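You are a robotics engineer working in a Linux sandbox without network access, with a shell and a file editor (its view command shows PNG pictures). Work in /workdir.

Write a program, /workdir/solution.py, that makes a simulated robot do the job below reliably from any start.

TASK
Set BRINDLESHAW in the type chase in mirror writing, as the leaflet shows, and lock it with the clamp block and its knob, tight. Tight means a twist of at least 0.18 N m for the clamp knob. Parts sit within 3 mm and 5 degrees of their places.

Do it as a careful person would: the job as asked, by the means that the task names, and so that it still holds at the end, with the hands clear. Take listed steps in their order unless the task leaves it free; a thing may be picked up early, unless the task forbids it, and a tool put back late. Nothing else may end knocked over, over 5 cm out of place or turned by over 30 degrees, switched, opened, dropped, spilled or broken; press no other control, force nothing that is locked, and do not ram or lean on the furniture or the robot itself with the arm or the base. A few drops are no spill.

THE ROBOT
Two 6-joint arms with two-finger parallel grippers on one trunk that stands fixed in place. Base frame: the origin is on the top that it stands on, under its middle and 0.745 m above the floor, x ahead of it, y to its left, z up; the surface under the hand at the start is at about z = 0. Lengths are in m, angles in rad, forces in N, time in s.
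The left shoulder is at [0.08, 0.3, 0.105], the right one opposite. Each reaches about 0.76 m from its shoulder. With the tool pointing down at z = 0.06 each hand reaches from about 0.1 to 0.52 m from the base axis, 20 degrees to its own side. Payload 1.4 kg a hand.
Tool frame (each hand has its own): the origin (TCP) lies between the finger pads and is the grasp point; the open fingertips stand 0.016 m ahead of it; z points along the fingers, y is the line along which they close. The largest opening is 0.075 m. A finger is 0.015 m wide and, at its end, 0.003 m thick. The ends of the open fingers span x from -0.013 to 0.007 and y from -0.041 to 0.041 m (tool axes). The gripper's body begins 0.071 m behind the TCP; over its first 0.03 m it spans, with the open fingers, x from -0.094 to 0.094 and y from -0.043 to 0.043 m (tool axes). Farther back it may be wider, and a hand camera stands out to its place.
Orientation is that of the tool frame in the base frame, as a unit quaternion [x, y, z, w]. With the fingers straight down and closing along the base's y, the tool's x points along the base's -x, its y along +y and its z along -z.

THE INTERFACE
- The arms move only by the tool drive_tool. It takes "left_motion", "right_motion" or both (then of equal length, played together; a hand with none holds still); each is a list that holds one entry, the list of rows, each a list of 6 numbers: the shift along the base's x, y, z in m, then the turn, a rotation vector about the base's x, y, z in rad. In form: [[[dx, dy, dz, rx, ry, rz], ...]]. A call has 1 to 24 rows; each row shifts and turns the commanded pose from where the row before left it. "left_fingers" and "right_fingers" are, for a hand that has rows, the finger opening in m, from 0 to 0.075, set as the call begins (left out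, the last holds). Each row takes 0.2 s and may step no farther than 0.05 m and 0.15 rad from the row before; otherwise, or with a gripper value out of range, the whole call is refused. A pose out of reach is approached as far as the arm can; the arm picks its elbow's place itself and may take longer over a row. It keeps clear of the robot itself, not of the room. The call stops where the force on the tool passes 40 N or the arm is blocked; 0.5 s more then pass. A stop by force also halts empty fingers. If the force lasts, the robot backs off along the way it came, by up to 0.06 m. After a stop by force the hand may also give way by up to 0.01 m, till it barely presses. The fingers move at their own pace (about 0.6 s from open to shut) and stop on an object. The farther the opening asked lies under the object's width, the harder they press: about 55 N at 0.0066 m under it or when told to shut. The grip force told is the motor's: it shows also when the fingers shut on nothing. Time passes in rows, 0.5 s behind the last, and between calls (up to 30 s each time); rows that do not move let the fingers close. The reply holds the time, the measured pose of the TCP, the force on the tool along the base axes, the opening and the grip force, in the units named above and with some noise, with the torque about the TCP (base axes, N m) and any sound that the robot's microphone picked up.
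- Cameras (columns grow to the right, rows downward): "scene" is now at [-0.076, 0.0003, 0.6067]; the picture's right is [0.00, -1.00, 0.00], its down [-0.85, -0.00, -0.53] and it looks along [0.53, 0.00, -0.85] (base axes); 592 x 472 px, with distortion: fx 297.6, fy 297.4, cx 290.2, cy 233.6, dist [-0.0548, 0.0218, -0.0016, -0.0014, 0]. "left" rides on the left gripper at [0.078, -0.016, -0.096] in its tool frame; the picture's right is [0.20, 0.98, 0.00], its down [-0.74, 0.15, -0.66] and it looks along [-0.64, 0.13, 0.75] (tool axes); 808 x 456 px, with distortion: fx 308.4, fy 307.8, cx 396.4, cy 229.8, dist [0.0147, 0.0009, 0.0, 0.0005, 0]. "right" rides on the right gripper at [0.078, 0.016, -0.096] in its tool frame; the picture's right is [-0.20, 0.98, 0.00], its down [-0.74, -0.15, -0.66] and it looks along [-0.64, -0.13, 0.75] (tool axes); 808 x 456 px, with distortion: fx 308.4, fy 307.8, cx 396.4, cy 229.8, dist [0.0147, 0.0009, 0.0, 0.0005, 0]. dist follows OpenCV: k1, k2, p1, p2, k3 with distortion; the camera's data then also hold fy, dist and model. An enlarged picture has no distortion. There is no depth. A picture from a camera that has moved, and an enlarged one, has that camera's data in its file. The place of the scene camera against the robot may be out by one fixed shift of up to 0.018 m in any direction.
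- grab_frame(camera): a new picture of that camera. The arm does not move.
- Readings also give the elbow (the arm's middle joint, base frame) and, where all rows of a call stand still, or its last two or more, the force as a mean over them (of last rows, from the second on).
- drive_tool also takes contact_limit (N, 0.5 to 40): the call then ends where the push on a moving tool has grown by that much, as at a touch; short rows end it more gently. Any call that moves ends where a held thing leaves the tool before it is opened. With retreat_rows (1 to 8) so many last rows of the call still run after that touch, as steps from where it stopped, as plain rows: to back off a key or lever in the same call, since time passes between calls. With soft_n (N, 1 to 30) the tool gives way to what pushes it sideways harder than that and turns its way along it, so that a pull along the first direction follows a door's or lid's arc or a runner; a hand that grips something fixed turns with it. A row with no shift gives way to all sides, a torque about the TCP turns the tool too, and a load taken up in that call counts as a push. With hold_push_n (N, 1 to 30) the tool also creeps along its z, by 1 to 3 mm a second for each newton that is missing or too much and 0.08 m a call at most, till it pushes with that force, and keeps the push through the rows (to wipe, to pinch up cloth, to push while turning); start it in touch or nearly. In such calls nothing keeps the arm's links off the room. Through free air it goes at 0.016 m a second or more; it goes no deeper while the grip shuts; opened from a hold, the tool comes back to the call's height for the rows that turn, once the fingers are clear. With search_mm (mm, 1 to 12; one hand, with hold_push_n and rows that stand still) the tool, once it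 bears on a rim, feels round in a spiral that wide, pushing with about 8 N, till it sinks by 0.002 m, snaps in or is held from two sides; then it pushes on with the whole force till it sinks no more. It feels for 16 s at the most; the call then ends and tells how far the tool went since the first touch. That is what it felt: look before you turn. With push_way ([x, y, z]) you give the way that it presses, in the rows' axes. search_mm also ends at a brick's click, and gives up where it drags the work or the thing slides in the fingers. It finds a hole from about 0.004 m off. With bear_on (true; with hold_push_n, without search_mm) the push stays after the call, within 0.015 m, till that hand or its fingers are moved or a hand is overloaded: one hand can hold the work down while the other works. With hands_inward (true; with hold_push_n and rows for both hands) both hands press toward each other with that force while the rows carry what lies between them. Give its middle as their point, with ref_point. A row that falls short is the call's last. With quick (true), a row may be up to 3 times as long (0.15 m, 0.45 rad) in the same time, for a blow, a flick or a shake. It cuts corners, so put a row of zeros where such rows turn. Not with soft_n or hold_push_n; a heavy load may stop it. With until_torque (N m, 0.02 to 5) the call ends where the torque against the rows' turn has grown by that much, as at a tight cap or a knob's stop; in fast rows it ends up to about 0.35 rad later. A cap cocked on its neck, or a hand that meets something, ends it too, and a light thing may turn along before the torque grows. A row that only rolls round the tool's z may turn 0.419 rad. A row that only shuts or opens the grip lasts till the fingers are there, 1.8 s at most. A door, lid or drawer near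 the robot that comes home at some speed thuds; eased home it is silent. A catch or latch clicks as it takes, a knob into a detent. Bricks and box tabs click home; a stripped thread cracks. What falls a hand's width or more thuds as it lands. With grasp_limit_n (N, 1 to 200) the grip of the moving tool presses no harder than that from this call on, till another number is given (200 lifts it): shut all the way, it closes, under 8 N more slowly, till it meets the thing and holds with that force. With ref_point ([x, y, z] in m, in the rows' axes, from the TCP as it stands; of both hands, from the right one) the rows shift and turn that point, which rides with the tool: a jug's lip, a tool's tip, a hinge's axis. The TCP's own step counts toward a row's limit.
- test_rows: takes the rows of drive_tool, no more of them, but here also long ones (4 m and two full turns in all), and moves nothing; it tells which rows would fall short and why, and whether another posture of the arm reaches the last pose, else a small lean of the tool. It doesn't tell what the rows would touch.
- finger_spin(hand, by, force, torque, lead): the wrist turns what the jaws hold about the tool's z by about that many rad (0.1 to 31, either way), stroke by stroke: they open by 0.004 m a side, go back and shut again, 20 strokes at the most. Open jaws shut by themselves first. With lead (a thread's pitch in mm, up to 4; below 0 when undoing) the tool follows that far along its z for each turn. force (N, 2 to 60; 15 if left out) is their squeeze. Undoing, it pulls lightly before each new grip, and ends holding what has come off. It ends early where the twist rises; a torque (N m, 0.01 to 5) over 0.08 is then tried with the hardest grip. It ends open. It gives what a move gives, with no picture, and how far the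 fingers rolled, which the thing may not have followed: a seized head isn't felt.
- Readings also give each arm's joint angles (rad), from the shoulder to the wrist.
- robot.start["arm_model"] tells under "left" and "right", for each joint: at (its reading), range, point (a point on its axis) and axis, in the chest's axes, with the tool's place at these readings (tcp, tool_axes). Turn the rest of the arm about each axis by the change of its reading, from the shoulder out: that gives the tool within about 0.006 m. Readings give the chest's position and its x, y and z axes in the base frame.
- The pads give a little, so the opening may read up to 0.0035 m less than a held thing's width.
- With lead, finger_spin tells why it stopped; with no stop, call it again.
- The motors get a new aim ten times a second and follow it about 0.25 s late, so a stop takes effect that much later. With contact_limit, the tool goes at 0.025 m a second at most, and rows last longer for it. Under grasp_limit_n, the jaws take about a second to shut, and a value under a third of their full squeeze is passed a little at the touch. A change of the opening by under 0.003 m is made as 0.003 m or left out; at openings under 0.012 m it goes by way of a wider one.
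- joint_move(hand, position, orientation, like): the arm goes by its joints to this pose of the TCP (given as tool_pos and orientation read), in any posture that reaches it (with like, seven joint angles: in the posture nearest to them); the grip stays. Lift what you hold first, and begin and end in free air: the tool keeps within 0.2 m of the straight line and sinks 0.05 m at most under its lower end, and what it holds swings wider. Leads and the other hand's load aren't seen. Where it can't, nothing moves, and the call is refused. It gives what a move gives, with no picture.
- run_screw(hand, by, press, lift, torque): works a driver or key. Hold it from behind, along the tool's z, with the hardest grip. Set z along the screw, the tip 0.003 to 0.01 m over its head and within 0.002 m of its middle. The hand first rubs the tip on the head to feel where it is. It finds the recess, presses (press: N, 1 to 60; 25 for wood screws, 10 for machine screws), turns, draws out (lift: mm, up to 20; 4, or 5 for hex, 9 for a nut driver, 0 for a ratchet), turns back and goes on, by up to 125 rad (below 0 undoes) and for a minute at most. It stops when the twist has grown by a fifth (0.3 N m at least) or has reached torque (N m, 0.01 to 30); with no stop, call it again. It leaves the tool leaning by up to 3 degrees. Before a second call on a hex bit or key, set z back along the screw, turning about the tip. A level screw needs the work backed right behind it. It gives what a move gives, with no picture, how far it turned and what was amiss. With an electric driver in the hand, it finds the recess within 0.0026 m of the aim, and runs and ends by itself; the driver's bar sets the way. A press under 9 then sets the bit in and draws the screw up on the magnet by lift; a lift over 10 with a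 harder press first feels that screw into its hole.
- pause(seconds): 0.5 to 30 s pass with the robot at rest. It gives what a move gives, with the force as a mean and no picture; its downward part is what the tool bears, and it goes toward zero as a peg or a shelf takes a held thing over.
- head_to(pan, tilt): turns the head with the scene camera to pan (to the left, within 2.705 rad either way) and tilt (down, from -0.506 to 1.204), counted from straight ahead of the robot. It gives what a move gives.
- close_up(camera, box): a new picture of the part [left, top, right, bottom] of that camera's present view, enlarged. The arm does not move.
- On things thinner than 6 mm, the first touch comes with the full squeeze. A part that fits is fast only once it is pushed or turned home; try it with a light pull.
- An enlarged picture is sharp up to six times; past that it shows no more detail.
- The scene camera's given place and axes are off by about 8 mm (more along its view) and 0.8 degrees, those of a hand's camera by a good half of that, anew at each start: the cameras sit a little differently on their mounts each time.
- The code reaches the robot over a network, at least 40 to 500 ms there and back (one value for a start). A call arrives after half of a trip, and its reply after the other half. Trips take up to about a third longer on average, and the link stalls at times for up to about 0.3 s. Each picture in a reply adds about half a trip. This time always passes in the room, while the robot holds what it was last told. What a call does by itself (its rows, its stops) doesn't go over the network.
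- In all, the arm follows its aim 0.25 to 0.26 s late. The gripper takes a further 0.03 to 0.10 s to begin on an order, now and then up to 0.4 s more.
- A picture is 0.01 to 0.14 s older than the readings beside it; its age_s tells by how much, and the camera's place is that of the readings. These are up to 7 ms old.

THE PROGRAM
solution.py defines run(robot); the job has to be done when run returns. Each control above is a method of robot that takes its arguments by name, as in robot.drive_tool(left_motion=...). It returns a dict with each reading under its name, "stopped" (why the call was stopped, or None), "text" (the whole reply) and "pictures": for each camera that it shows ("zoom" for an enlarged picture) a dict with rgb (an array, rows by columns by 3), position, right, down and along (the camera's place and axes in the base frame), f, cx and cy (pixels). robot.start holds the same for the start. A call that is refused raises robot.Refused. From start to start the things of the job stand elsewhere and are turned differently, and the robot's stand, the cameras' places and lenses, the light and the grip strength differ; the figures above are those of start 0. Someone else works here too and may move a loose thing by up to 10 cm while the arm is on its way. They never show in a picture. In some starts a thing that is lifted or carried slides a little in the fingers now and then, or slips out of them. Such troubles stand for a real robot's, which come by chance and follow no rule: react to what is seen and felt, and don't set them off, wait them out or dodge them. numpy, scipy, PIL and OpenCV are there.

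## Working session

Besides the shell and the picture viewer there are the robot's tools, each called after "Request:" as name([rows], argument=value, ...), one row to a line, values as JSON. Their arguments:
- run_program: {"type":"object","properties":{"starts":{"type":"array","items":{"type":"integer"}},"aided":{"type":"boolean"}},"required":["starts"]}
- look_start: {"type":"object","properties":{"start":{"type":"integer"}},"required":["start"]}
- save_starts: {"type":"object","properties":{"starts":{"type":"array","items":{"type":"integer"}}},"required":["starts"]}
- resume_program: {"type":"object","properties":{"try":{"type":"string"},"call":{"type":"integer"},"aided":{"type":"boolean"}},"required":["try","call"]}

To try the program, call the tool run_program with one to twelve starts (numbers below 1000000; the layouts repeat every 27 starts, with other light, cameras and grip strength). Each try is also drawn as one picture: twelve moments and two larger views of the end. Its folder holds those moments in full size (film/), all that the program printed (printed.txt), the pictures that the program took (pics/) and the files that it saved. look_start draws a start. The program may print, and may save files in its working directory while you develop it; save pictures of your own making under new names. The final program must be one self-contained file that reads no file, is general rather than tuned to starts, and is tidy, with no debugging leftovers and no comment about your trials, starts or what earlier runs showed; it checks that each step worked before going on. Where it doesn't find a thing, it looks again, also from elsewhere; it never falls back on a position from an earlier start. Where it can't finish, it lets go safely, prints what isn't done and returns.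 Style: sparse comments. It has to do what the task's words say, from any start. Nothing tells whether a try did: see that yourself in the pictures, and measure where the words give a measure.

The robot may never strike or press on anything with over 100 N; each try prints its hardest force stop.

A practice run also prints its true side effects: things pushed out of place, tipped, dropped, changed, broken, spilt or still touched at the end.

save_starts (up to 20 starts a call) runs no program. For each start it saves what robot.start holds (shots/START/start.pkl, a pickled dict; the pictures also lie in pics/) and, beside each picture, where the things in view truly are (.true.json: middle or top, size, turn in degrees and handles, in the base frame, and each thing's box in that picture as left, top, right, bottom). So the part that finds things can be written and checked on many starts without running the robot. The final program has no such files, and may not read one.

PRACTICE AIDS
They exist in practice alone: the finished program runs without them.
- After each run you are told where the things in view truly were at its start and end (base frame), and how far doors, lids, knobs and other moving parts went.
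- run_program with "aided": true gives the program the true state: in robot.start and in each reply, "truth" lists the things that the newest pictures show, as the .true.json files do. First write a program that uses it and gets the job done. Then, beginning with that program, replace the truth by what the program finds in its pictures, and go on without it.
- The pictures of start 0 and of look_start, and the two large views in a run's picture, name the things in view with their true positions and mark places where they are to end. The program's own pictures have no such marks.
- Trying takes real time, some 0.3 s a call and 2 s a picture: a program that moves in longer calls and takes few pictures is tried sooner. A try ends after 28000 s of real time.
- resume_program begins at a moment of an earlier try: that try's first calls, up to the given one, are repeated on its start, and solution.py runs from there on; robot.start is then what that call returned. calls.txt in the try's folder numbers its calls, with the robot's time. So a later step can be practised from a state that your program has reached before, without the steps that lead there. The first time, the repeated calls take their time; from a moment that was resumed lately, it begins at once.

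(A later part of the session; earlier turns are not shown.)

```bash
cd /workdir && cat src/models.py src/solids.py src/find.py
```

```text
# Part frames: origin under the middle, x along the line of type (away from the stud), z up.
DEPTH, SHOULDER, FACE = 21.0 * MM, 21.2 * MM, 23.6 * MM
WIDTH = {c: w * MM for c, w in dict(B=13.7, R=14.4, I=9.6, N=15.8, D=15.3, L=12.7, E=13.2, S=14.2, H=15.0,
                                    A=17.5, W=21.0, T=15.0, C=16.2).items()}
GLYPHS = {
    "B": "0,83 -18,78 -34,67 -43,52 -45,30 -42,21 -33,6 -47,-8 -53,-26 -53,-39 -44,-62 -31,-75 -16,-81 -4,-83 53,-83"
         " 53,83|-22,-18 -10,-10 27,-9 27,-57 -8,-57 -19,-51 -27,-36|-16,48 -4,57 27,57 27,17 -4,17 -15,25 -19,38",
    "R": "57,83 -6,83 -24,75 -39,62 -49,40 -49,26 -46,14 -34,-4 -16,-16 -57,-83 -27,-83 11,-19 31,-19 31,-83 57,-83"
         "|-18,47 -5,57 31,57 31,7 0,7 -14,13 -23,30",
    "I": "-33,83 -33,57 -13,57 -13,-57 -33,-57 -33,-83 33,-83 33,-57 13,-57 13,57 33,57 33,83",
    "N": "-63,83 -63,-83 -43,-83 37,30 37,-83 63,-83 63,83 43,83 -37,-30 -37,83",
    "D": "-20,73 -36,61 -47,47 -58,24 -61,0 -58,-24 -47,-47 -36,-61 -20,-73 -2,-81 16,-83 61,-83 61,83 16,83 -2,81"
         "|35,57 35,-57 6,-56 -10,-49 -26,-33 -35,-8 -35,8 -26,33 -10,49 6,56",
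    "L": "48,83 22,83 22,-57 -48,-57 -48,-83 48,-83",
    "E": "-51,83 -51,57 25,57 25,16 -36,16 -36,-10 25,-10 25,-57 -51,-57 -51,-83 51,-83 51,83",
    "S": "0,83 -16,81 -32,74 -53,56 -35,37 -18,52 0,57 18,52 28,40 28,30 17,17 -16,11 -33,3 -45,-6 -52,-19 -56,-36"
         " -52,-51 -42,-66 -31,-75 -16,-81 0,-83 16,-81 32,-74 53,-56 35,-37 18,-52 0,-57 -18,-52 -28,-40 -28,-30"
         " -17,-17 16,-11 33,-3 45,6 52,19 56,36 52,51 42,66 31,75 16,81",
    "H": "-59,83 -59,-83 -33,-83 -33,-13 33,-13 33,-83 59,-83 59,83 33,83 33,13 -33,13 -33,83",
    "A": "-14,83 -72,-83 -45,-83 -30,-41 30,-41 45,-83 72,-83 14,83|0,44 21,-15 -21,-15",
    "W": "90,83 63,83 38,-26 8,76 -8,76 -38,-26 -63,83 -90,83 -51,-83 -28,-83 0,11 28,-83 51,-83",
    "T": "-59,83 -59,57 -13,57 -13,-83 13,-83 13,57 59,57 59,83",
    "C": "-10,83 -36,78 -67,57 -53,36 -25,54 -9,57 9,53 22,44 34,29 40,10 40,-10 34,-29 22,-44 9,-53 -9,-57 -25,-54"
         " -53,-36 -67,-57 -36,-78 -10,-83 17,-78 41,-62 58,-41 66,-14 66,14 58,41 41,62 17,78",
}
CHASE_END, CHASE_SIDE, FLOOR = 124.5 * MM, 34.9 * MM, 12.4 * MM
WALL_TOP, WALL_OUT, WALL_IN, BEVEL, CHANNEL_END = 22.4 * MM, 23.07 * MM, 10.95 * MM, 1.2 * MM, 113.42 * MM
STUD_X, STUD_TOP, STUD_R = -97.5 * MM, 39.75 * MM, 3.0 * MM
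BLOCK, HOLE_X, HOLE_R = np.array([60.0, 21.0, 20.7]) * MM, -15.05 * MM, 3.65 * MM
BLOCK_SIDE = tuple((x * MM, z * MM) for x, z in ((-30, 0), (-30, 20.7), (30, 20.7), (30, 8.7), (26, 0)))
KNOB_R, KNOB_ROOT, KNOB_BORE, KNOB_TEETH = 14.5 * MM, 13.45 * MM, 3.43 * MM, 24
KNOB_NECK, KNOB_H, PITCH = 6.0 * MM, 18.0 * MM, 1.0 * MM

ANY, DARKER, WARMER = (0, 0, 0), (-0.33, -0.34, -0.33), (0.8, 0, -0.6)
OFF_BLUE, OFF_RED, OFF_BRASS, LESS_YELLOW = (0.3, 0, -1.1), (-0.8, 0.4, 0), (-0.6, -0.2, 0.8), (0.4, -1.2, 0)

# A letter that has fallen over is named with the number of its lie. One quarter turn about -y rights it,
# or lays it on a side if it is face down.
LIES = [rot((0, math.pi / 2, 0)) @ rot((0, 0, k * math.pi / 2)) for k in range(4)] + [rot((0, math.pi, 0))]


def part_of(name):
    return name.rstrip("01234")


def fallen(name):
    return name != part_of(name)


def size_of(name):
    if fallen(name):
        return np.abs(LIES[int(name[1])]) @ size_of(name[0])
    if name in WIDTH:
        return np.array([WIDTH[name], DEPTH, FACE])
    return {"block": BLOCK, "knob": np.array([2 * KNOB_R, 2 * KNOB_R, KNOB_H])}[name]


def clockwise(xy):
    xy = np.asarray(xy, float)
    return xy if (xy[:, 0] * np.roll(xy[:, 1], -1) - xy[:, 1] * np.roll(xy[:, 0], -1)).sum() < 0 else xy[::-1]


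def loop(xy, z, step, change, trim=0.0008):
    p = np.column_stack([xy, np.full(len(xy), z)])
    return np.vstack([edge(a, b, step, change, min(trim, 0.3 * np.linalg.norm(b - a)))
                      for a, b in zip(p, np.roll(p, -1, 0))])


def oblong(a, b):
    return np.array([(a, b), (a, -b), (-a, -b), (-a, b)])


def ring(x, radius, n):
    a = -2 * math.pi * np.arange(n) / n
    return np.column_stack([x + radius * np.cos(a), radius * np.sin(a)])


def faces_eye(e, eye):
    return (eye[1] - e[:, 1]) * e[:, 3] - (eye[0] - e[:, 0]) * e[:, 4] > 0


@lru_cache(None)
def prism(profile, depth, step):
    """A convex profile in x and z, drawn out along y: for each face and neighbour, their normals and the edge between."""
    corners = np.array([(x, y, z) for x, z in profile for y in (-depth / 2, depth / 2)])
    sides = np.diff(corners[::2], axis=0, append=corners[:1])
    normals = np.vstack([(0, 1, 0), (0, -1, 0), np.cross(sides, (0, 1, 0)) / np.linalg.norm(sides, axis=1)[:, None]])
    faces = [(n, np.isclose(corners @ n, (corners @ n).max())) for n in normals]
    return [(n, m, edge(*sorted(corners[a & b], key=np.cross(m, n).dot), step))
            for (n, a), (m, b) in permutations(faces, 2) if (a & b).sum() == 2]


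def prism_edges(profile, depth, eye, step, outline, crease):
    """The edges in view; outline(normal) and crease(normal, neighbour's) give their colour change, or None."""
    out = [np.zeros((0, 9))]
    for n, m, e in prism(profile, depth, step):
        shown, beside = np.array([n, m]) @ (eye - e[0, :3]) > 0.04 * np.linalg.norm(eye)
        change = shown and (crease(n, m) if beside else outline(n))
        if change:
            out.append(e + np.r_[np.zeros(6), change])
    return np.vstack(out)


def box_edges(size, eye, top, side):
    x, y, z = size
    return prism_edges(((-x / 2, 0), (-x / 2, z), (x / 2, z), (x / 2, 0)), y, eye, 1.8 * MM,
                       lambda n: top if n[2] > 0.5 else side, lambda n, m: top if n[2] > 0.5 else None)


@lru_cache(None)
def glyph(letter):
    parts = [np.array([p.split(",") for p in part.split()], float) * 0.1 * MM for part in GLYPHS[letter].split("|")]
    return [clockwise(p)[::-1 if k else 1] for k, p in enumerate(parts)]


@lru_cache(None)
def glyph_ink(letter):
    ink = np.zeros((260, 260), np.uint8)
    cv2.fillPoly(ink, [np.rint((p / MM * 10 + 130) * 8).astype(np.int32) for p in glyph(letter)], 1, shift=3)
    return ink


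@lru_cache(None)
def glyph_rim(letter):
    return np.vstack([loop(p, FACE, 1.8 * MM, DARKER, 0.5 * MM) for p in glyph(letter)])


def letter_edges(letter, eye):
    body = box_edges((WIDTH[letter], DEPTH, SHOULDER), eye, WARMER, OFF_BRASS)
    if eye[2] < FACE + 0.2 * np.linalg.norm(eye):
        return body
    rim = glyph_rim(letter).copy()
    rim[faces_eye(rim, eye), 2] = SHOULDER
    e = np.vstack([rim, body])
    # Keep the samples whose outer side is not covered by the raised letter.
    p = e[:, :3] + 0.35 * MM * np.column_stack([-e[:, 4], e[:, 3], np.zeros(len(e))])
    free = np.ones(len(e), bool)
    for z in np.linspace(SHOULDER, FACE, 4):
        q = p + (eye - p) * ((z - p[:, 2]) / (eye[2] - p[:, 2]))[:, None]
        j = np.clip(np.rint(q[:, :2] / MM * 10 + 130).astype(int), 0, 259)
        free &= glyph_ink(letter)[j[:, 1], j[:, 0]] == 0
    return e[free]


def fallen_edges(name, eye):
    m = LIES[int(name[1])]
    t = pose((0, 0, size_of(name)[2] / 2) - m[:, 2] * FACE / 2, m)
    size = np.abs(m) @ (WIDTH[name[0]], DEPTH, SHOULDER)
    foot = apply(t, (0, 0, SHOULDER / 2)) - (0, 0, size[2] / 2)
    body = box_edges(size, eye - foot, LESS_YELLOW, ANY)
    body[:, :3] += foot
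    if m[2, 2] < -0.5:
        return body
    # From above, the raised letter shows as a light strip beside the body.
    p = apply(t, glyph_rim(name[0])[:, :3])
    p = p[~((np.abs(p[:, 1] - p[:, 1:2]) < MM) & (p[:, 2] > p[:, 2:] + 1.5 * MM)).any(1)]
    strip = np.column_stack([p, np.tile(np.r_[0, -1, 0, LESS_YELLOW], (len(p), 1))])
    solid = (pose(foot), -size * (0.5, 0.5, 0), size * (0.5, 0.5, 1) + (MM / 2, 0, 0))
    return np.vstack([body, strip[~shadowed(p, eye, [solid])]])


def block_edges(eye):
    e = prism_edges(BLOCK_SIDE, BLOCK[1], eye, 2.5 * MM, lambda n: OFF_RED, lambda n, m: ANY if tuple(n) > tuple(m) else None)
    if min(eye[2], BLOCK[2] - eye[2]) > 0:
        return e
    above = eye[2] > 0
    return np.vstack([e, loop(ring(HOLE_X, HOLE_R, 20)[::-1 if above else 1], BLOCK[2] * above, 1, (-1, 0, 0))])


def post_edges(x, radius, low, high, eye, step):
    way = np.array([eye[0] - x, eye[1], 0]) / (math.hypot(eye[0] - x, eye[1]) + 1e-9)
    side = np.array([-way[1], way[0], 0]) * radius
    a, b = np.array([x, 0, low]), np.array([x, 0, high])
    return np.vstack([edge(b + side, a + side, step, DARKER), edge(a - side, b - side, step, DARKER)])


def knob_edges(eye):
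    star = ring(0, 1.0, 2 * KNOB_TEETH) * np.tile([KNOB_R, KNOB_ROOT], KNOB_TEETH)[:, None]
    top, foot = loop(star, KNOB_H, 1, DARKER), loop(star, KNOB_NECK, 1, DARKER)
    toward = eye[:2] / (np.linalg.norm(eye[:2]) + 1e-9)
    foot = foot[faces_eye(foot, eye) & (foot[:, :2] @ toward > 0.6 * KNOB_R)]
    return np.vstack([top, foot, loop(ring(0, KNOB_BORE, 20)[::-1], KNOB_H, 1, DARKER)])


def stud_edges(eye, low=FLOOR):
    return np.vstack([post_edges(STUD_X, STUD_R * 0.95, low + MM, STUD_TOP - MM, eye, 1.5 * MM),
                      loop(ring(STUD_X, 2 * MM, 10), STUD_TOP, 1, ANY)])


@lru_cache(None)
def chase_rims():
    def rim(a, b, z, change, inward=False):
        c = oblong(a, b)[::-1 if inward else 1]
        return np.vstack([edge((*p, z), (*q, z), 1.6 * MM if p[0] == q[0] else 5 * MM, change)
                          for p, q in zip(c, np.roll(c, -1, 0))])
    base = rim(CHASE_END, CHASE_SIDE, FLOOR, OFF_BLUE)
    return (base[np.abs(base[:, 1]) > WALL_OUT + MM], rim(CHASE_END, WALL_OUT, WALL_TOP, OFF_BLUE),
            rim(CHANNEL_END + BEVEL, WALL_IN + BEVEL, WALL_TOP, ANY, True),
            rim(CHANNEL_END, WALL_IN, WALL_TOP - BEVEL, DARKER, True))


def chase_edges(eye):
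    base, wall, upper, lower = chase_rims()
    walls = [(np.eye(4), (-CHASE_END, -WALL_OUT - MM, FLOOR), (CHASE_END, WALL_OUT + MM, WALL_TOP))]
    bevel = np.column_stack([-lower[:, 4], lower[:, 3], np.ones(len(lower))])
    return np.vstack([base[~shadowed(base[:, :3], eye, walls)], wall, upper,
                      lower[((eye - lower[:, :3]) * bevel).sum(1) > 0], stud_edges(eye)])


def card_edges(eye):
    corners = apply(CARD_FACE, np.array([(-0.5, 0, 0), (-0.5, 0, 1), (0.5, 0, 1), (0.5, 0, 0)]) * (CARD_WIDTH, 0, CARD_SLANT))
    return np.vstack([edge(a, b, 0.01, DARKER) for a, b in zip(corners, np.roll(corners, -1, 0))])


def edges_of(name, eye):
    if name in WIDTH:
        return letter_edges(name, eye)
    if fallen(name):
        return fallen_edges(name, eye)
    return {"block": block_edges, "knob": knob_edges, "chase": chase_edges, "card": card_edges}[name](eye)


# A finger in the tool frame, y counted outward from its pad.
TIP, PAD_FRONT, PAD_BACK, BACK_SLOPE = 15.5 * MM, 5.3 * MM, -5.1 * MM, 0.84
FINGER_HULLS = np.array([
    [(6.5, -0.3, 15.8), (6.5, 3.2, 15), (-5.3, -0.3, 15.6), (-5.3, 3.2, 15), (6.5, 0, -8), (6.5, 7.3, -8),
     (-25, 0, -8), (-25, 8, -8)],
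    [(6.5, 0, -8), (6.5, 7.3, -8), (-25, 0, -8), (-25, 8, -8), (7, 0, -64), (7, 26, -56), (-62, 0, -52),
     (-62, 30, -56)]]) * MM


def nominal_lens(hand):
    s = SIDE[hand]
    along, right = np.array([-0.6432, 0.1332 * s, 0.7540]), np.array([0.2026 * s, 0.9793, 0])
    u, _, v = np.linalg.svd(np.column_stack([right, np.cross(along, right), along]))
    return pose((0.0783, -0.0162 * s, -0.0961), u @ v)


def finger_edges(opening):
    lines = (((6.4, 3.17, 12.5), (6.4, 5.9, -2.7), 1.1), ((-4.3, 0.03, 15.3), (4.5, 0.03, 15.5), 1.5),
             ((-21.3, 0.03, -4.0), (-6.7, 0.03, 13.2), 2.2), ((6.4, 1.2, 14.65), (6.4, 2.8, 14.65), 0.5))
    return np.vstack([edge(*[np.array((x * MM, s * (opening / 2 + y * MM), z * MM)) for x, y, z in (a, b)],
                           step * MM, ANY, 0) for a, b, step in lines for s in (1, -1)])


def finger_mask(view, tool, opening):
    mask = np.zeros((view.h, view.w), np.float32)
    shapes = [hull * (1, s, 1) + (0, s * opening / 2, 0) for hull in FINGER_HULLS for s in (1, -1)]
    shapes.append(np.array([(x, y, z) for x in (-0.09, 0.012) for y in (-0.06, 0.06) for z in (-0.056, -0.08)]))
    for shape in shapes:
        cv2.fillConvexPoly(mask, cv2.convexHull(np.rint(view.project(apply(tool, shape))).astype(np.int32)), 1.0)
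    return cv2.dilate(mask, np.ones((5, 5)))


# Solids are boxes (frame, low corner, high corner).
CARD_WIDTH, CARD_SLANT, CARD_FOOT, CARD_HEIGHT = 0.42, 0.297, 0.0965, 0.265
CARD_FACE = pose((0, -CARD_FOOT, 0), (-math.acos(CARD_HEIGHT / CARD_SLANT), 0, 0))
MAST = [(np.eye(4), (-0.05, -0.05, 0), (0.05, 0.05, 0.045)),
        (pose(r=(0, -0.33, 0)), (-0.025, -0.022, 0), (0.04, 0.022, 0.5))]
LINKS = ((0, (-0.045, -0.04, -0.105), (0.055, 0.04, 0.04)),
         (1, (-0.036, -0.04, 0), (0.036, 0.04, 0.17)),
         (1, (-0.04, -0.052, 0.17), (0.04, 0.052, 0.30)),
         (2, (-0.09, -0.045, -0.03), (0.0, 0.045, 0.10)),
         (2, (-0.092, -0.038, 0.10), (-0.028, 0.038, 0.275)),
         (3, (-0.035, -0.04, 0), (0.065, 0.04, 0.10)),
         (6, (-0.078, -0.034, -0.15), (-0.01, 0.034, -0.08)),
         (6, (-0.094, -0.045, -0.101), (0.01, 0.045, -0.06)),
         (6, (0.01, -0.034, -0.122), (0.1, 0.034, -0.078)))


def card_solids(t):
    return [(t @ CARD_FACE, (-CARD_WIDTH / 2, 0, 0), (CARD_WIDTH / 2, 0.05, CARD_SLANT)),
            (t, (-CARD_WIDTH / 2, 0, 0), (CARD_WIDTH / 2, CARD_FOOT, 0.19))]


def arm_solids(hand, q, opening):
    frames = chain(hand, q)
    side = opening / 2
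    return [(frames[k], low, high) for k, low, high in LINKS] + [
        (frames[6], (-0.062, -side - 0.034, -0.08), (0.007, side + 0.034, -0.035)),
        (frames[6], (-0.04, -side - 0.016, -0.035), (0.007, side + 0.016, -0.008)),
        (frames[6], (-0.018, -side - 0.007, -0.008), (0.007, side + 0.007, 0.016))]


def grown(solids, by):
    return [(frame, np.subtract(low, by), np.add(high, by)) for frame, low, high in solids]


def solids_of(name, t):
    if name == "card":
        return card_solids(t)
    if name == "chase":
        return [(t, (-CHASE_END, -CHASE_SIDE, 0), (CHASE_END, CHASE_SIDE, FLOOR)),
                (t, (-CHASE_END, -WALL_OUT, 0), (CHASE_END, WALL_OUT, WALL_TOP)),
                (t, (STUD_X - STUD_R, -STUD_R, 0), (STUD_X + STUD_R, STUD_R, STUD_TOP))]
    x, y, z = size_of(name)
    if name in WIDTH:
        return [(t, (-x / 2, -y / 2, 0), (x / 2, y / 2, SHOULDER)),
                (t, (1.5 * MM - x / 2, 2.2 * MM - y / 2, SHOULDER), (x / 2 - 1.5 * MM, y / 2 - 2.2 * MM, z))]
    return [(t, (-x / 2, -y / 2, 0), (x / 2, y / 2, z))]


@lru_cache(None)
def skin(low, high):
    sides = [np.linspace(a, b, int((b - a) / 0.035) + 2) for a, b in zip(low, high)]
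    p = np.stack(np.meshgrid(*sides), -1).reshape(-1, 3)
    return p[((p == low) | (p == high)).any(1)]


def points_of(solids):
    return np.vstack([apply(frame, skin(tuple(low), tuple(high))) for frame, low, high in solids])


def distance(points, solids):
    """The least distance from the points to the solids; below zero inside one."""
    least = 1.0
    for frame, low, high in solids:
        p = (points - frame[:3, 3]) @ frame[:3, :3]
        out = np.maximum(low - p, p - high)
        least = min(least, (np.linalg.norm(np.maximum(out, 0), axis=1) + np.minimum(out.max(1), 0)).min())
    return least


class Ground:
    """A picture laid flat on one level of the room."""

    def __init__(self, view, z, step, middle=(0.1, 0.0), half=0.76, slant=2.6):
        self.step, self.low = step, np.asarray(middle[:2]) - half
        s = np.arange(int(2 * half / step) + 1) * step
        x, y = np.meshgrid(self.low[0] + s, self.low[1] + s)
        shrink = step * view.f[0] / max(view.eye[2, 3], 0.05)
        self.rgb, self.seen = view.colours(np.stack([x, y, np.full_like(x, z)], -1), 0.3 * shrink)
        self.seen &= np.hypot(x - view.eye[0, 3], y - view.eye[1, 3]) < slant * view.eye[2, 3]

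    def tint(self, weights):
        return self.rgb @ np.float32(weights) / (self.rgb.sum(2) + 40)

    def usual(self, feature):
        return np.median(feature[self.seen]) if self.seen.any() else 0.0

    def peaks(self, feature, inner, outer, turns, least):
        """Poses at which a feature (0 to 1) fills an oblong and is missing from a larger one around it."""
        s = np.arange(-int(math.hypot(*outer) / self.step) - 1, int(math.hypot(*outer) / self.step) + 2) * self.step
        x, y = np.meshgrid(s, s)
        feature = np.float32(np.where(self.seen, np.clip(feature, 0, 1), 0.25))
        best, turn = np.full(feature.shape, -1, np.float32), np.zeros(feature.shape)
        for a in np.arange(turns) * math.pi / turns:
            u, v = np.abs(x * math.cos(a) + y * math.sin(a)), np.abs(y * math.cos(a) - x * math.sin(a))
            core, gap, whole = (np.clip(np.minimum(p - u, q - v) / self.step + 0.5, 0, 1)
                                for p, q in (inner, np.add(inner, outer) / 2, outer))
            kernel = core / core.sum() - (whole - gap) / (whole - gap).sum()
            score = cv2.filter2D(feature, -1, np.float32(kernel))
            turn[score > best] = a
            best = np.maximum(best, score)
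        found = []
        while len(found) < 3 and best.max() > least:
            i, j = np.unravel_index(best.argmax(), best.shape)
            found.append((float(best[i, j]), pose((*(self.low + self.step * np.array([j, i])), 0), (0, 0, turn[i, j]))))
            cv2.circle(best, (int(j), int(i)), len(s) // 2, -1, -1)
        return found


def spot_block(view):
    g = Ground(view, 0.015, 3 * MM)
    return g.peaks((g.tint((1, -2, 1)) - 0.06) / 0.07, (0.031, 0.013), (0.047, 0.031), 24, 0.45)


def spot_knob(view):
    g = Ground(view, KNOB_H, 2.5 * MM)
    around = cv2.morphologyEx(np.where(g.seen, g.rgb.max(2), 255), cv2.MORPH_OPEN, np.ones((19, 19)))
    light = np.log((g.rgb.min(2) + 10) / (np.maximum(around, g.usual(g.rgb.min(2))) + 10))
    return g.peaks((light - 0.15) / 0.3, (0.011, 0.011), (0.027, 0.027), 4, 0.65)


def spot_chase(view):
    g = Ground(view, 0.02, 4 * MM)
    blue = g.tint((-1, 0, 1))
    return g.peaks((blue - g.usual(blue) - 0.008) / 0.028, (0.124, 0.033), (0.15, 0.058), 45, 0.4)


def spot_card(view):
    light = cv2.morphologyEx(view.rgb.min(2), cv2.MORPH_CLOSE, np.ones((15, 15)))
    white = max(np.percentile(light[view.hidden < 0.5], 97), 140)
    light = np.clip((light / white - 0.68) / 0.14, 0, 1) * (1 - view.hidden) + 0.4 * view.hidden
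    rim = np.array([(u, 0, v) for u in np.linspace(-1, 1, 9) for v in np.linspace(-1, 1, 7) if max(abs(u), abs(v)) == 1])
    half = np.array([CARD_WIDTH, 0, CARD_SLANT]) / 2
    rng = np.random.default_rng(0)
    bearing, far = rng.uniform(-math.pi, math.pi, 20000), rng.uniform(0.35, 0.85, 20000)
    tries = np.column_stack([far * np.cos(bearing), far * np.sin(bearing), bearing + rng.uniform(-2.4, -0.7, 20000)])
    for margin in (0.03, 0.02, 0.015, 0.01, 0.007, 0.005):
        p = apply(CARD_FACE, np.vstack([rim * (half - margin), rim * (half + margin)]) + (0, 0, half[2]))
        xy = (p[:, 0] + 1j * p[:, 1]) * np.exp(1j * tries[:, 2:]) + tries[:, :1] + 1j * tries[:, 1:2]
        uv = view.project(np.stack([xy.real, xy.imag, np.broadcast_to(p[:, 2], xy.shape)], -1))
        value = np.where(view.inside(uv), view.sample(uv, light), 0.4)
        score = value[:, :len(rim)].mean(1) - value[:, len(rim):].mean(1)
        best = tries[np.argsort(-score)[:40]]
        tries = np.repeat(best, 60, 0) + rng.standard_normal((2400, 3)) * margin * np.array([0.6, 0.6, 3])
    return [(score.max(), pose((*best[0, :2], 0), (0, 0, best[0, 2])))] if score.max() > 0.3 else []


def spot_warm(view):
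    """Middles and sizes of the patches of wood or brass, the largest first."""
    g = Ground(view, 0.015, 3 * MM)
    warm = g.tint((1, 0, -1))
    mask = g.seen & (warm > min(g.usual(warm), 0.05) + 0.09) & (g.tint((1, -2, 1)) < 0.07) & (g.rgb.max(2) > 70)
    _, _, stats, _ = cv2.connectedComponentsWithStats(cv2.morphologyEx(np.uint8(mask), cv2.MORPH_CLOSE, np.ones((7, 7))))
    return [(np.r_[g.low + g.step * (box[:2] + box[2:4] / 2), 0.015], g.step * box[2:4].max() / 2)
            for box in sorted(stats[1:], key=lambda box: -box[4]) if box[4] >= 12]


@lru_cache(None)
def type_patterns():
    x, y = np.meshgrid(np.arange(-14.0, 15), np.arange(-14.0, 15))
    names, inks, masks = [], [], []
    for letter in GLYPHS:
        ink = cv2.GaussianBlur(np.float32(glyph_ink(letter)), (0, 0), 7)
        for a in np.radians(np.arange(0, 360, 7.5)):
            u, v = x * math.cos(a) + y * math.sin(a), y * math.cos(a) - x * math.sin(a)
            mask = (np.abs(u) < WIDTH[letter] / MM / 2 - 0.3) & (np.abs(v) < DEPTH / MM / 2 - 0.7)
            shape = cv2.remap(ink, np.float32(10 * u + 130), np.float32(10 * v + 130), cv2.INTER_LINEAR)
            shape = (shape - shape[mask].mean()) * mask
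            names.append((letter, a))
            inks.append(shape.ravel() / np.linalg.norm(shape))
            masks.append(mask.ravel())
    return names, np.float32(inks).T, np.float32(masks).T


def read_type(view, z, middle, half):
    """The letters that stand face up on the level z around a point, the surest first.

    Each comes with its score and with one or two readings (letter, pose).
    """
    g = Ground(view, z + FACE, MM, middle, half + 0.02, 1.5)
    red, blue = np.sqrt(g.rgb[..., 0] + 10), np.sqrt(g.rgb[..., 2] + 10)
    red_ground, blue_ground = (cv2.morphologyEx(image, cv2.MORPH_OPEN, cv2.getStructuringElement(cv2.MORPH_ELLIPSE, (7, 7)))
                               for image in (red, blue))
    ink = np.maximum(blue - blue_ground, 0.7 * (red - red_ground) * (red_ground < 11.5)) * g.seen
    dense = cv2.GaussianBlur(ink, (0, 0), 4.5)
    dense[:20], dense[-20:], dense[:, :20], dense[:, -20:] = 0, 0, 0, 0
    tops = np.argwhere((dense == cv2.dilate(dense, np.ones((13, 13)))) & (dense > 0.9))
    names, inks, masks = type_patterns()
    found = []
    for i, j in sorted(tops, key=lambda p: -dense[tuple(p)])[:16]:
        score = 1.0
        for image in (ink, red - 11):
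            cuts = np.lib.stride_tricks.sliding_window_view(image[i - 20:i + 21, j - 20:j + 21], (29, 29)).reshape(169, -1)
            energy = np.maximum(cuts ** 2 @ masks - (cuts @ masks) ** 2 / masks.sum(0), 0)
            match = np.maximum(cuts @ inks, 1e-3)
            score = score * match / np.sqrt(energy + 100) * (match / match.max()) ** 0.3
        best, readings = score.max(0), {}
        for n in takewhile(lambda n: best[n] > max(0.8 * best.max(), 0.36) and len(readings) < 2, np.argsort(-best)):
            v, u = np.add(divmod(score[:, n].argmax(), 13), (i - 6, j - 6))
            if g.seen[v - 14:v + 15, u - 14:u + 15].ravel()[masks[:, n] > 0].mean() < 0.9:
                break
            readings.setdefault(names[n][0], pose((*(g.low + MM * np.array([u, v])), z), (0, 0, names[n][1])))
        if readings and best.max() > 0.42:
            found.append((best.max(), list(readings.items())))
    return sorted(found, key=lambda f: -f[0])
```

```bash
cd /workdir && cat src/world.py src/sight.py
```

```text
class Trouble(Exception):
    pass


class NotFound(Trouble):
    pass


def standing(shift, turn):
    return np.array([shift, shift, 0.3 * MM, 0.004, 0.004, turn])


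def lift(z):
    return pose((0, 0, z))


def yaw_of(t):
    return math.atan2(t[1, 0], t[0, 0])


class World:
    """One Gaussian belief over the errors of the arms and the head and the poses of the things."""
    NOISE = np.diag([0.25 * MM] * 3 + [0.003] * 3) ** 2

    def __init__(self):
        self.value, self.slot, self.cov = {}, {}, np.zeros((0, 0))

    def __getitem__(self, name):
        return self.value[name]

    def __contains__(self, name):
        return name in self.value

    def things(self):
        return {name: t for name, t in self.value.items() if isinstance(name, str)}

    def put(self, name, value, spread):
        if name not in self.slot:
            self.slot[name] = slice(len(self.cov), len(self.cov) + 6)
            self.cov = np.pad(self.cov, (0, 6))
        s = self.slot[name]
        self.cov[s], self.cov[:, s] = 0, 0
        self.cov[s, s] = np.diag(spread) ** 2
        self.value[name] = value

    def loosen(self, name, spread, keep=1.0):
        s = self.slot[name]
        self.cov[s] *= keep
        self.cov[:, s] *= keep
        self.cov[s, s] += np.diag(spread) ** 2

    def forget(self, name):
        self.value.pop(name, None)

    def seen_from(self, camera, t, name=None):
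        """How the pose in which a camera sees a thing at t depends on the belief, and its covariance."""
        h = np.zeros((6, len(self.cov)))
        if name:
            h[:, self.slot[name]] = np.eye(6)
        for key, (speeds, spins) in camera.errors(t[:3, 3]).items():
            h[:, self.slot[key]] = -np.hstack([speeds @ t[:3, :3], spins @ t[:3, :3]]).T
        return h, h @ self.cov @ h.T + self.NOISE

    def surprise(self, camera, name, fit):
        _, s = self.seen_from(camera, self[name], name)
        d = difference(self[name], fit.pose, np.zeros(3))
        return d @ np.linalg.solve(np.eye(6) + fit.info @ s, fit.info @ d)

    def observe(self, camera, name, fit):
        h, s = self.seen_from(camera, self[name], name)
        after = np.linalg.inv(np.linalg.inv(s) + fit.info)
        gain = self.cov @ h.T @ np.linalg.inv(s)
        step = gain @ after @ (fit.info @ difference(self[name], fit.pose, np.zeros(3)) + fit.pull)
        self.cov -= gain @ (s - after) @ gain.T
        for key, value in self.value.items():
            part = step[self.slot[key]]
            self.value[key] = value + part if value.ndim == 1 else shifted(value, part, np.zeros(3))
            if value.ndim == 1:
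                self.loosen(key, 0.1 * np.abs(part))


class Camera:
    def __init__(self, robot, world, name):
        self.robot, self.world, self.name = robot, world, name
        self.whole = View(robot.start["pictures"][name], self)

    def picture(self, at=None, size=0.0):
        """The whole picture, or a close-up that reaches at least size around a point of the room."""
        if at is None:
            return self.robot.grab_frame(camera=self.name)["pictures"][self.name]
        v = self.whole
        depth = max(apply(inv(self.eye), at)[2], 0.05)
        half = np.clip(size * v.f[0] / depth, v.h / 12, v.h / 2 - 1) * np.array([v.w / v.h, 1])
        middle = np.clip(v.project(at), half, (v.w, v.h) - half)
        box = [int(side) for side in np.r_[middle - half, middle + half]]
        return self.robot.close_up(camera=self.name, box=box)["pictures"]["zoom"]


class Head(Camera):
    def __init__(self, robot, world):
        super().__init__(robot, world, "scene")
        self.told = None
        world.put(("head", "shift"), np.zeros(6), [0.008] * 3 + [0.002] * 3)
        world.put(("head", "mount"), np.zeros(6), [0.006, 0.006, 0.012, 0.014, 0.014, 0.014])

    @property
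    def eye(self):
        shift, mount = self.world["head", "shift"], self.world["head", "mount"]
        return pose(shift[:3], shift[3:]) @ self.told @ pose(mount[:3], mount[3:])

    def errors(self, point):
        def free(t):
            axes = t[:3, :3].T
            return np.vstack([axes, np.cross(axes, point - t[:3, 3])]), np.vstack([0 * axes, axes])
        return {("head", "shift"): free(np.eye(4)), ("head", "mount"): free(self.eye)}

    def turn(self, pan):
        self.robot.head_to(pan=pan, tilt=1.05)
        self.robot.pause(seconds=0.5)
        self.world.loosen(("head", "mount"), [0.001] * 3 + [0.003] * 3)

    def view(self, at=None, size=0.0):
        pic = self.picture(at, size)
        u, _, v = np.linalg.svd(np.column_stack([pic["right"], pic["down"], pic["along"]]))
        self.told = pose(pic["position"], u @ v)
        return View(pic, self)


class Arm(Camera):
    """Moves one arm through joint space, allowing for the offsets and the friction of its joints."""
    OFFSET = np.radians([[-0.5, 0.5, 0.5, 2.0, 1.0, 0.0], [1.2, 1.0, 1.2, 2.0, 2.0, 3.0]])
    PLAY = np.array([0.003, 0.002, 0.0025, 0.004, 0.004, 0.004])
    BAND = np.array([0.0046, 0.0092, 0.009, 0.007, 0.0068, 0.0077])

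    def __init__(self, robot, world, hand):
        super().__init__(robot, world, hand)
        world.put((hand, "offset"), *self.OFFSET.copy())
        world.put((hand, "play"), np.zeros(6), self.PLAY)
        self.q = np.delete(robot.start[hand + "_joint angles"], 2)
        self.read(robot.start)
        self.aim, self.aim_known = self.q.copy(), False
        self.band, self.sag = self.BAND.copy(), np.zeros(6)
        self.lens, self.calibrated = nominal_lens(hand), False
        self.holds, self.in_hand = None, None

    def read(self, reply):
        h = self.name
        q = inverse(h, pose(reply[h + "_tool_pos"], Rotation.from_quat(reply[h + "_orientation"]).as_matrix()))
        told = np.delete(reply[h + "_joint angles"], 2)
        if np.abs(q - told).max() > 0.02:
            q = told
        moved = np.linalg.norm(q - self.q)
        keep = 0.92 * math.exp(-moved)
        self.world.value[h, "play"] *= keep
        self.world.loosen((h, "play"), self.PLAY * math.sqrt(1 - keep ** 2), keep)
        self.world.loosen((h, "offset"), self.PLAY * 0.2 * math.sqrt(moved))
        self.q, self.opening, self.squeeze = q, reply[h + "_gripper_width"], reply[h + "_grip_force"]
        self.force, self.twist = np.array(reply[h + "_force"]), reply[h + "_ft_torque"][2]

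    @property
    def error(self):
        return self.world[self.name, "offset"] + self.world[self.name, "play"]

    @property
    def tool(self):
        return forward(self.name, self.q + self.error)

    @property
    def eye(self):
        return self.tool @ self.lens

    def errors(self, point):
        s, frames = SIDE[self.name], chain(self.name, self.q + self.error)[:6]
        local = ((0, 0, -s), (0, 1, 0), (0, 1, 0), (0, 1, 0), (-s, 0, 0), (0, 0, -s))
        axes = np.array([f[:3, :3] @ axis for f, axis in zip(frames, local)])
        moves = np.cross(axes, point - np.array([f[:3, 3] for f in frames])), axes
        return {(self.name, "offset"): moves, (self.name, "play"): moves}

    def solids(self, q=None, opening=None):
        q = self.q if q is None else q
        return arm_solids(self.name, q + self.error, round(self.opening if opening is None else opening, 3))

    def joints(self, t):
        return inverse(self.name, t) - self.error

    def drive(self, aims, fingers=None, **options):
        """Plays joint aims as rows, splitting those that are too long. Tells why it stopped, if it did."""
        rows, ends, last, before = [], [], self.aim, forward(self.name, self.aim)
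        for aim in np.clip(aims, Q_LOW + 0.015, Q_HIGH - 0.015):
            goal = forward(self.name, aim)
            n = int(max(np.linalg.norm(goal[:3, 3] - before[:3, 3]) / 0.035,
                        np.linalg.norm(rotvec(goal[:3, :3] @ before[:3, :3].T)) / 0.13)) + 1
            for q in np.linspace(last, aim, n + 1)[1:]:
                t = forward(self.name, q)
                rows.append(np.r_[t[:3, 3] - before[:3, 3], rotvec(t[:3, :3] @ before[:3, :3].T)].tolist())
                ends.append(q)
                before = t
            last = aim
        if fingers is not None:
            options[self.name + "_fingers"] = float(fingers)
        for k in range(0, len(rows), 24):
            reply = self.robot.drive_tool(**{self.name + "_motion": [rows[k:k + 24]]}, **options)
            self.read(reply)
            self.aim = ends[k:k + 24][-1]
            stop = reply["stopped"] or next((key for key in reply if "out of reach" in key), None)
            if not stop and np.abs(self.aim - self.q).max() > 0.12:
                stop = "the arm did not follow"
            if stop:
                note("STOPPED", stop, (self.aim - self.q) * 1e3)
                self.aim, self.aim_known = self.q.copy(), False
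                return stop
        return None

    def reset_aim(self):
        """Rows are relative; in free air this ties them to a known pose again."""
        if not self.aim_known:
            aim = np.clip(self.q, Q_LOW + 0.03, Q_HIGH - 0.03)
            t = forward(self.name, aim)
            try:
                self.read(self.robot.joint_move(hand=self.name, position=t[:3, 3].tolist(), like=np.insert(aim, 2, 0).tolist(),
                                                orientation=Rotation.from_matrix(t[:3, :3]).as_quat().tolist()))
                self.aim, self.aim_known = aim, True
                note("reset aim", (self.q - aim) * 1e3)
            except self.robot.Refused as e:
                note("RESET REFUSED", str(e))

    def move(self, aims, **options):
        stop = self.drive(aims, **options)
        if stop:
            raise Trouble(stop)

    def lead(self, way):
        return self.sag + np.sign(way) * self.band

    def straight(self, t, pace=0.005):
        """Joint aims for a straight way from where the tool is to t, each leading its joint by the friction."""
        here = self.tool
        turn = rotvec(t[:3, :3] @ here[:3, :3].T)
        n = int(max(np.linalg.norm(t[:3, 3] - here[:3, 3]) / pace, np.linalg.norm(turn) / (8 * pace))) + 1
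        qs = [self.joints(pose(here[:3, 3] + s * (t[:3, 3] - here[:3, 3]), rot(s * turn) @ here[:3, :3]))
              for s in np.arange(1, n + 1) / n]
        way = (qs[-1] - self.q) * (np.abs(qs[-1] - self.q) > 0.003)
        return [q + self.lead(way) for q in qs + qs[-1:]]

    def along(self, poses):
        """Joint aims through a series of tool poses."""
        qs = np.array([self.joints(t) for t in poses])
        ways = np.gradient(qs, axis=0)
        aims = qs + self.sag + self.band * np.tanh(ways / 0.002)
        return [*aims, aims[-1]]

    def line(self, t, pace=0.005, **options):
        self.move(self.straight(t, pace), **options)

    def settle(self, t, tolerance=0.6 * MM, tries=4):
        """Brings the tool down to rest at t, each joint always arriving from the same side."""
        goal = self.joints(t)
        way = goal - self.joints(lift(0.012) @ t)
        way[[0, 4, 5]] = 0.02, 0.03, 0.03
        way = np.sign(way) * np.maximum(np.abs(way), 0.02)
        for _ in range(tries):
            goal = self.joints(t)
            back = goal - way + self.lead(-way)
            self.move([back, back] + [goal - s * way + self.lead(way) for s in (0.75, 0.5, 0.25, 0, 0)])
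            late = np.clip(goal - self.q, -0.008, 0.008)
            self.sag += 0.3 * late
            self.band = np.clip(self.band + 0.1 * np.sign(way) * late, 0.5 * self.BAND, 1.6 * self.BAND)
            miss = (self.tool - t)[:3, 3]
            note("settle", miss * 1e3, late * 1e3)
            if np.linalg.norm(miss[:2]) < tolerance:
                break

    def relax(self):
        self.drive([self.q + self.sag] * 2)

    def grip(self, opening, rows=4, **options):
        return self.drive([self.aim] * rows, fingers=opening, **options)

    def view(self, at=None, size=0.0):
        view = View(self.picture(at, size), self)
        view.hidden = finger_mask(view, self.tool, self.opening)
        return view

    def calibrate(self):
        """Finds where the camera sits on the hand from the fingertips in its picture."""
        view = View(self.picture(apply(self.tool, (0, 0, 0.008)), 0.033), self)
        cov = np.diag([0.005] * 3 + [0.012] * 3) ** 2
        fit = track([view], lambda eye: finger_edges(self.opening), self.tool, cov, self.lens[:3, 3], 70)
        note("lens", fit.support, difference(self.tool, fit.pose, np.zeros(3)) * U)
        if fit.support > 0.7:
            self.lens, self.calibrated = inv(fit.pose) @ self.eye, True


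HALF_TURN = pose(r=(0, 0, math.pi))
TRAY_FLOOR = 4 * MM
SYMMETRIC = "IHSN"
SPOTTERS = {"chase": (spot_chase, 0.13), "block": (spot_block, 0.06), "knob": (spot_knob, 0.045)}
EVERYTHING = {*WIDTH, *SPOTTERS, "card"}
SPOT_ERROR = {"chase": (0.012, 0.005, 0.05), "card": (0.015, 0.015, 0.04), "block": (0.005, 0.004, 0.1),
              "knob": (0.004, 0.004, 0.08)}
# Places that are lighter on a part than on the same part turned by half a turn.
LIGHT_MARKS = {"block": np.column_stack([ring(-HOLE_X, 1.5 * MM, 6), np.full(6, BLOCK[2])]),
               "chase": np.vstack([np.linspace((STUD_X, 0, 0.026), (STUD_X, 0, 0.038), 12),
                                   np.linspace((-0.03, -0.029, FLOOR), (0.03, -0.029, FLOOR), 12)])}


def apart(a, b):
    return np.linalg.norm(a[:2, 3] - b[:2, 3])


class Sight:
    """Finds and follows the things in the pictures of all three cameras."""

    def __init__(self, robot):
        self.robot, self.world = robot, World()
        self.head = Head(robot, self.world)
        self.arms = [Arm(robot, self.world, hand) for hand in SIDE]
        self.row, self.facing, self.clutter = {}, {}, []

    def parts_in_row(self):
        return {name: self.world["chase"] @ t for name, t in self.row.items()} if "chase" in self.world else {}

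    def look(self, camera, at=None, size=0.0, card=True):
        view = camera.view(at, size)
        solids = MAST + [s for arm in self.arms for s in arm.solids()[:5 if arm is camera else None]]
        view.hide(grown(solids, 0.012) + (card_solids(self.world["card"]) if card and "card" in self.world else []))
        return view

    def hide_held(self, view):
        for arm in self.arms:
            if arm.holds:
                view.hide(grown(solids_of(arm.holds, arm.tool @ arm.in_hand), 1.5 * MM))

    def covers(self, name):
        """The solids that may cover a thing."""
        w, solids = self.world, []
        if "chase" in w and name != "card":
            solids += [s for part, t in self.parts_in_row().items() for s in solids_of(part, t)]
            if name == "chase":
                solids += [s for part, t in w.things().items() if part != name and t[2, 3] > FLOOR / 2 for s in solids_of(part, t)]
            else:
                solids += solids_of("chase", w["chase"])[1:]
        return grown(solids, 0.5 * MM)

    def fit(self, views, name, t, cov, pivot=(0, 0, 0), sides_only=False):
        anchor = self.world["chase"] if name == "chase" and name in self.world else t
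        covers = [(inv(anchor) @ frame, low, high) for frame, low, high in self.covers(name)]
        held = name in (arm.holds for arm in self.arms)
        for view in views * (not held):
            self.hide_held(view)

        def model(eye):
            e = edges_of(name, eye)
            if sides_only:
                e = e[np.abs(e[:, 3]) > 0.999]
            elif name in WIDTH and t[2, 3] > FLOOR / 2 and not held:
                # In the chase, only the raised letter stands out.
                e = e[(e[:, 6:] == DARKER).all(1)]
            return e[~shadowed(e[:, :3] + (eye - e[:, :3]) * 0.004, eye, covers)]
        fit = track(views, model, t, cov, pivot, 60)
        show(name, views, model, fit.pose)
        return fit

    def grounded(self, view, name, t):
        """The pose of a thing that shows at t, moved along the line of sight onto what it stands on."""
        if name in ("chase", "card"):
            return pose((*t[:2, 3], 0), (0, 0, yaw_of(t)))
        size = size_of(name)
        top = view.project(apply(t, (0, 0, size[2])))

        def on(z):
            return pose((*view.on_level(top, z + size[2])[0, :2], z), (0, 0, yaw_of(t)))
        if "chase" in self.world:
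            levels = [(FLOOR, 0, CHANNEL_END, 9 * MM), (WALL_TOP, 0, CHASE_END, WALL_OUT + 3 * MM), (FLOOR, 0, CHASE_END, CHASE_SIDE)]
            for z, x, along, across in [(STUD_TOP - 3 * MM, STUD_X, 5 * MM, 5 * MM)] * (name == "knob") + levels:
                p = apply(inv(self.world["chase"]), on(z)[:3, 3])
                if abs(p[0] - x) < along and abs(p[1]) < across:
                    return on(z)
        return on(TRAY_FLOOR * (self.wood_around(view, t, max(size) / 2 + 0.01) > 0.5))

    def take_in(self, view, name, fit):
        w, camera = self.world, view.camera
        if name == "card":
            fit = fit._replace(info=np.linalg.solve(np.eye(6) + 100 * fit.info @ w.NOISE, fit.info), pull=np.zeros(6))
        if name == "knob" and name in w:
            w.value[name] = w[name] @ pose(r=(0, 0, yaw_of(inv(w[name]) @ fit.pose)))
            w.loosen(name, [0, 0, 0, 0, 0, 0.1])
        if name not in w or w.surprise(camera, name, fit) > 40:
            note("NEW" if name not in w else f"MOVED {w.surprise(camera, name, fit):.0f}", name)
            if name in w and camera in self.arms:
                w.loosen((camera.name, "offset"), 0.2 * Arm.OFFSET[1])
            w.put(name, self.grounded(view, name, fit.pose), standing(0.05, 0.3))
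        w.observe(camera, name, fit)
        self.facing[name] = yaw_of(w[name])
        check(camera, name, w)

    def follow(self, name, views, slack=0.0):
        """Refines a thing's pose, if the views show it about where it is believed to be, or within slack along its x."""
        w, camera = self.world, views[0].camera
        cov = 2 * w.seen_from(camera, w[name], name)[1] + np.diag([slack ** 2, 0, 0, 0, 0, 0])
        fit = self.fit(views, name, w[name], cov)
        note("follow", name, round(fit.support, 2), round(fit.ends, 2), fit.count, difference(w[name], fit.pose, np.zeros(3)) * U)
        if name == "chase" and fit.ends < 0.42:
            fit = self.fit(views, name, w[name], cov, sides_only=True)
            note("SIDES ONLY", round(fit.support, 2))
        if fit.support < 0.52 or fit.count < 24:
            return False
        self.take_in(views[0], name, fit)
        return True

    def verify(self, name, t, views):
        """The fit of a thing that was spotted at t, or None if its edges are not there."""
        camera, t = views[0].camera, self.grounded(views[0], name, t)
        cov = self.world.seen_from(camera, t)[1]
        along, across, turn = SPOT_ERROR.get(name, (0.001, 0.001, 0.06))
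        ray = apply(inv(t), camera.eye[:3, 3])
        ray = np.r_[ray / ray[2], 0, 0, 0]
        cov = np.diag([along ** 2, across ** 2, 1e-7, cov[3, 3], cov[4, 4], turn ** 2]) + cov[2, 2] * np.outer(ray, ray)
        if name == "chase" and self.row and math.cos(yaw_of(t) - self.facing[name]) < 0:
            t, cov = t @ HALF_TURN, cov * np.outer(*[(-1, -1, 1, -1, -1, 1)] * 2)
        fit = self.fit(views, name, t, cov)
        if name in LIGHT_MARKS and fit.support > 0.4 and not (name == "chase" and self.row):
            contrast = self.mark_contrast(views, name, fit.pose)
            note("contrast", round(float(contrast), 2))
            if abs(contrast) < 0.2:
                return None
            if contrast < 0:
                fit = self.fit(views, name, fit.pose @ HALF_TURN, np.diag(np.diag(cov)) / 4)
        note("verify", camera.name, name, round(fit.support, 2), round(fit.ends, 2), fit.count, difference(t, fit.pose, np.zeros(3)) * U)
        return fit if fit.support > (0.55 if name in WIDTH else 0.6) and fit.ends > 0.42 and fit.count >= 24 else None

    def confirm(self, name, t, views):
        fit = self.verify(name, t, views)
        if fit:
            self.take_in(views[0], name, fit)
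        return bool(fit)

    @staticmethod
    def mark_contrast(views, name, t):
        """Above zero if a part lies the way round that t has it."""
        points = np.array([apply(t, LIGHT_MARKS[name]), apply(t @ HALF_TURN, LIGHT_MARKS[name])])
        for view in views:
            rgb, seen = view.colours(points)
            if seen.all(0).sum() >= 6:
                light = np.log(rgb[:, seen.all(0), 0] + 20)
                return (light[0] - light[1]).mean()
        return 0.0

    @staticmethod
    def wood_around(view, t, radius):
        rgb, seen = view.colours(apply(t, np.column_stack([ring(0, radius, 36), np.zeros(36)]))[None])
        return ((rgb[..., 0] > 1.45 * rgb[..., 2]) & seen).sum() / max(seen.sum(), 1)

    def read_letters(self, view, middle, half, wanted):
        """Takes in the wanted letters that stand around a point and tells which these are."""
        w, eye, fits = self.world, view.eye, {}
        found = read_type(view, TRAY_FLOOR, middle, half)
        turns = [np.exp(1j * yaw_of(t)) for score, ((letter, t), *_) in found if score > 0.6 and letter not in SYMMETRIC + "C"]
        for score, readings in found:
            at = self.grounded(view, *readings[0])
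            if not wanted & dict(readings).keys() or any(apart(at, t) < 0.007 for t in self.parts_in_row().values()):
                continue
            tries = []
            for letter, t in readings:
                if letter in SYMMETRIC:
                    if letter not in self.facing and not turns:
                        break
                    if math.cos(yaw_of(t) - self.facing.get(letter, np.angle(sum(turns)))) < 0:
                        t = t @ HALF_TURN
                fit = self.verify(letter, t, [view])
                if fit:
                    tries.append((fit.support, letter, fit))
            if not tries:
                continue
            _, letter, fit = max(tries)
            doubted = (letter in w and apart(w[letter], at) > 0.05
                       or any(apart(at, t) < 0.015 for other, t in w.things().items() if other != letter))
            if letter in wanted and letter not in self.row and not (doubted and score < 0.7):
                fits.setdefault(letter, fit)
        for letter, fit in fits.items():
            self.take_in(view, letter, fit._replace(pose=view.eye @ inv(eye) @ fit.pose))
        return set(fits)

    def scan(self, camera, wanted):
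        """Looks for things all over a camera's view and tells which of them it saw."""
        view, seen = self.look(camera, card="card" not in wanted), set()
        if "card" in wanted:
            if camera is self.head and any(self.confirm("card", t, [view]) for _, t in spot_card(view)):
                seen.add("card")
            if "card" in self.world:
                view.hide(card_solids(self.world["card"]))
        for name, (spot, size) in SPOTTERS.items():
            if name in wanted and any(self.confirm(name, t, [self.look(camera, t[:3, 3], size), view])
                                      for _, t in spot(view)[:2]):
                seen.add(name)
        if wanted & set(WIDTH):
            for middle, half in spot_warm(view)[:5]:
                seen |= self.read_letters(self.look(camera, middle, half + 0.015), middle, half, wanted - seen)
        return seen

    def sight_held(self, arm, view, scales=(1, 3, 6)):
        """Refines where the held part sits in the hand; False if it is not seen there."""
        name, t, across, best = arm.holds, arm.tool @ arm.in_hand, abs(arm.in_hand[1, 1]) < 0.5, 0.45
        for scale in takewhile(lambda _: best < 0.65, scales):
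            spread = np.array([0.8 * MM * scale, 0.5 * MM, 0.8 * MM * scale, 0.01, 0.03 * scale, 0.01])
            if name == "knob":
                spread[[1, 3, 5]] = spread[0], spread[4], 0.1
            elif across:
                spread = spread[[1, 0, 2, 4, 3, 5]]
            fit = self.fit([view], name, t, np.diag(spread) ** 2, (0, 0, 0.017))
            note("held", name, scale, round(fit.support, 2), fit.count, difference(t, fit.pose, np.zeros(3)) * U)
            if fit.support > best + 0.01 * (scale - 1) and fit.count >= 20:
                best, arm.in_hand = fit.support, inv(arm.tool) @ fit.pose
        return best > 0.45
```

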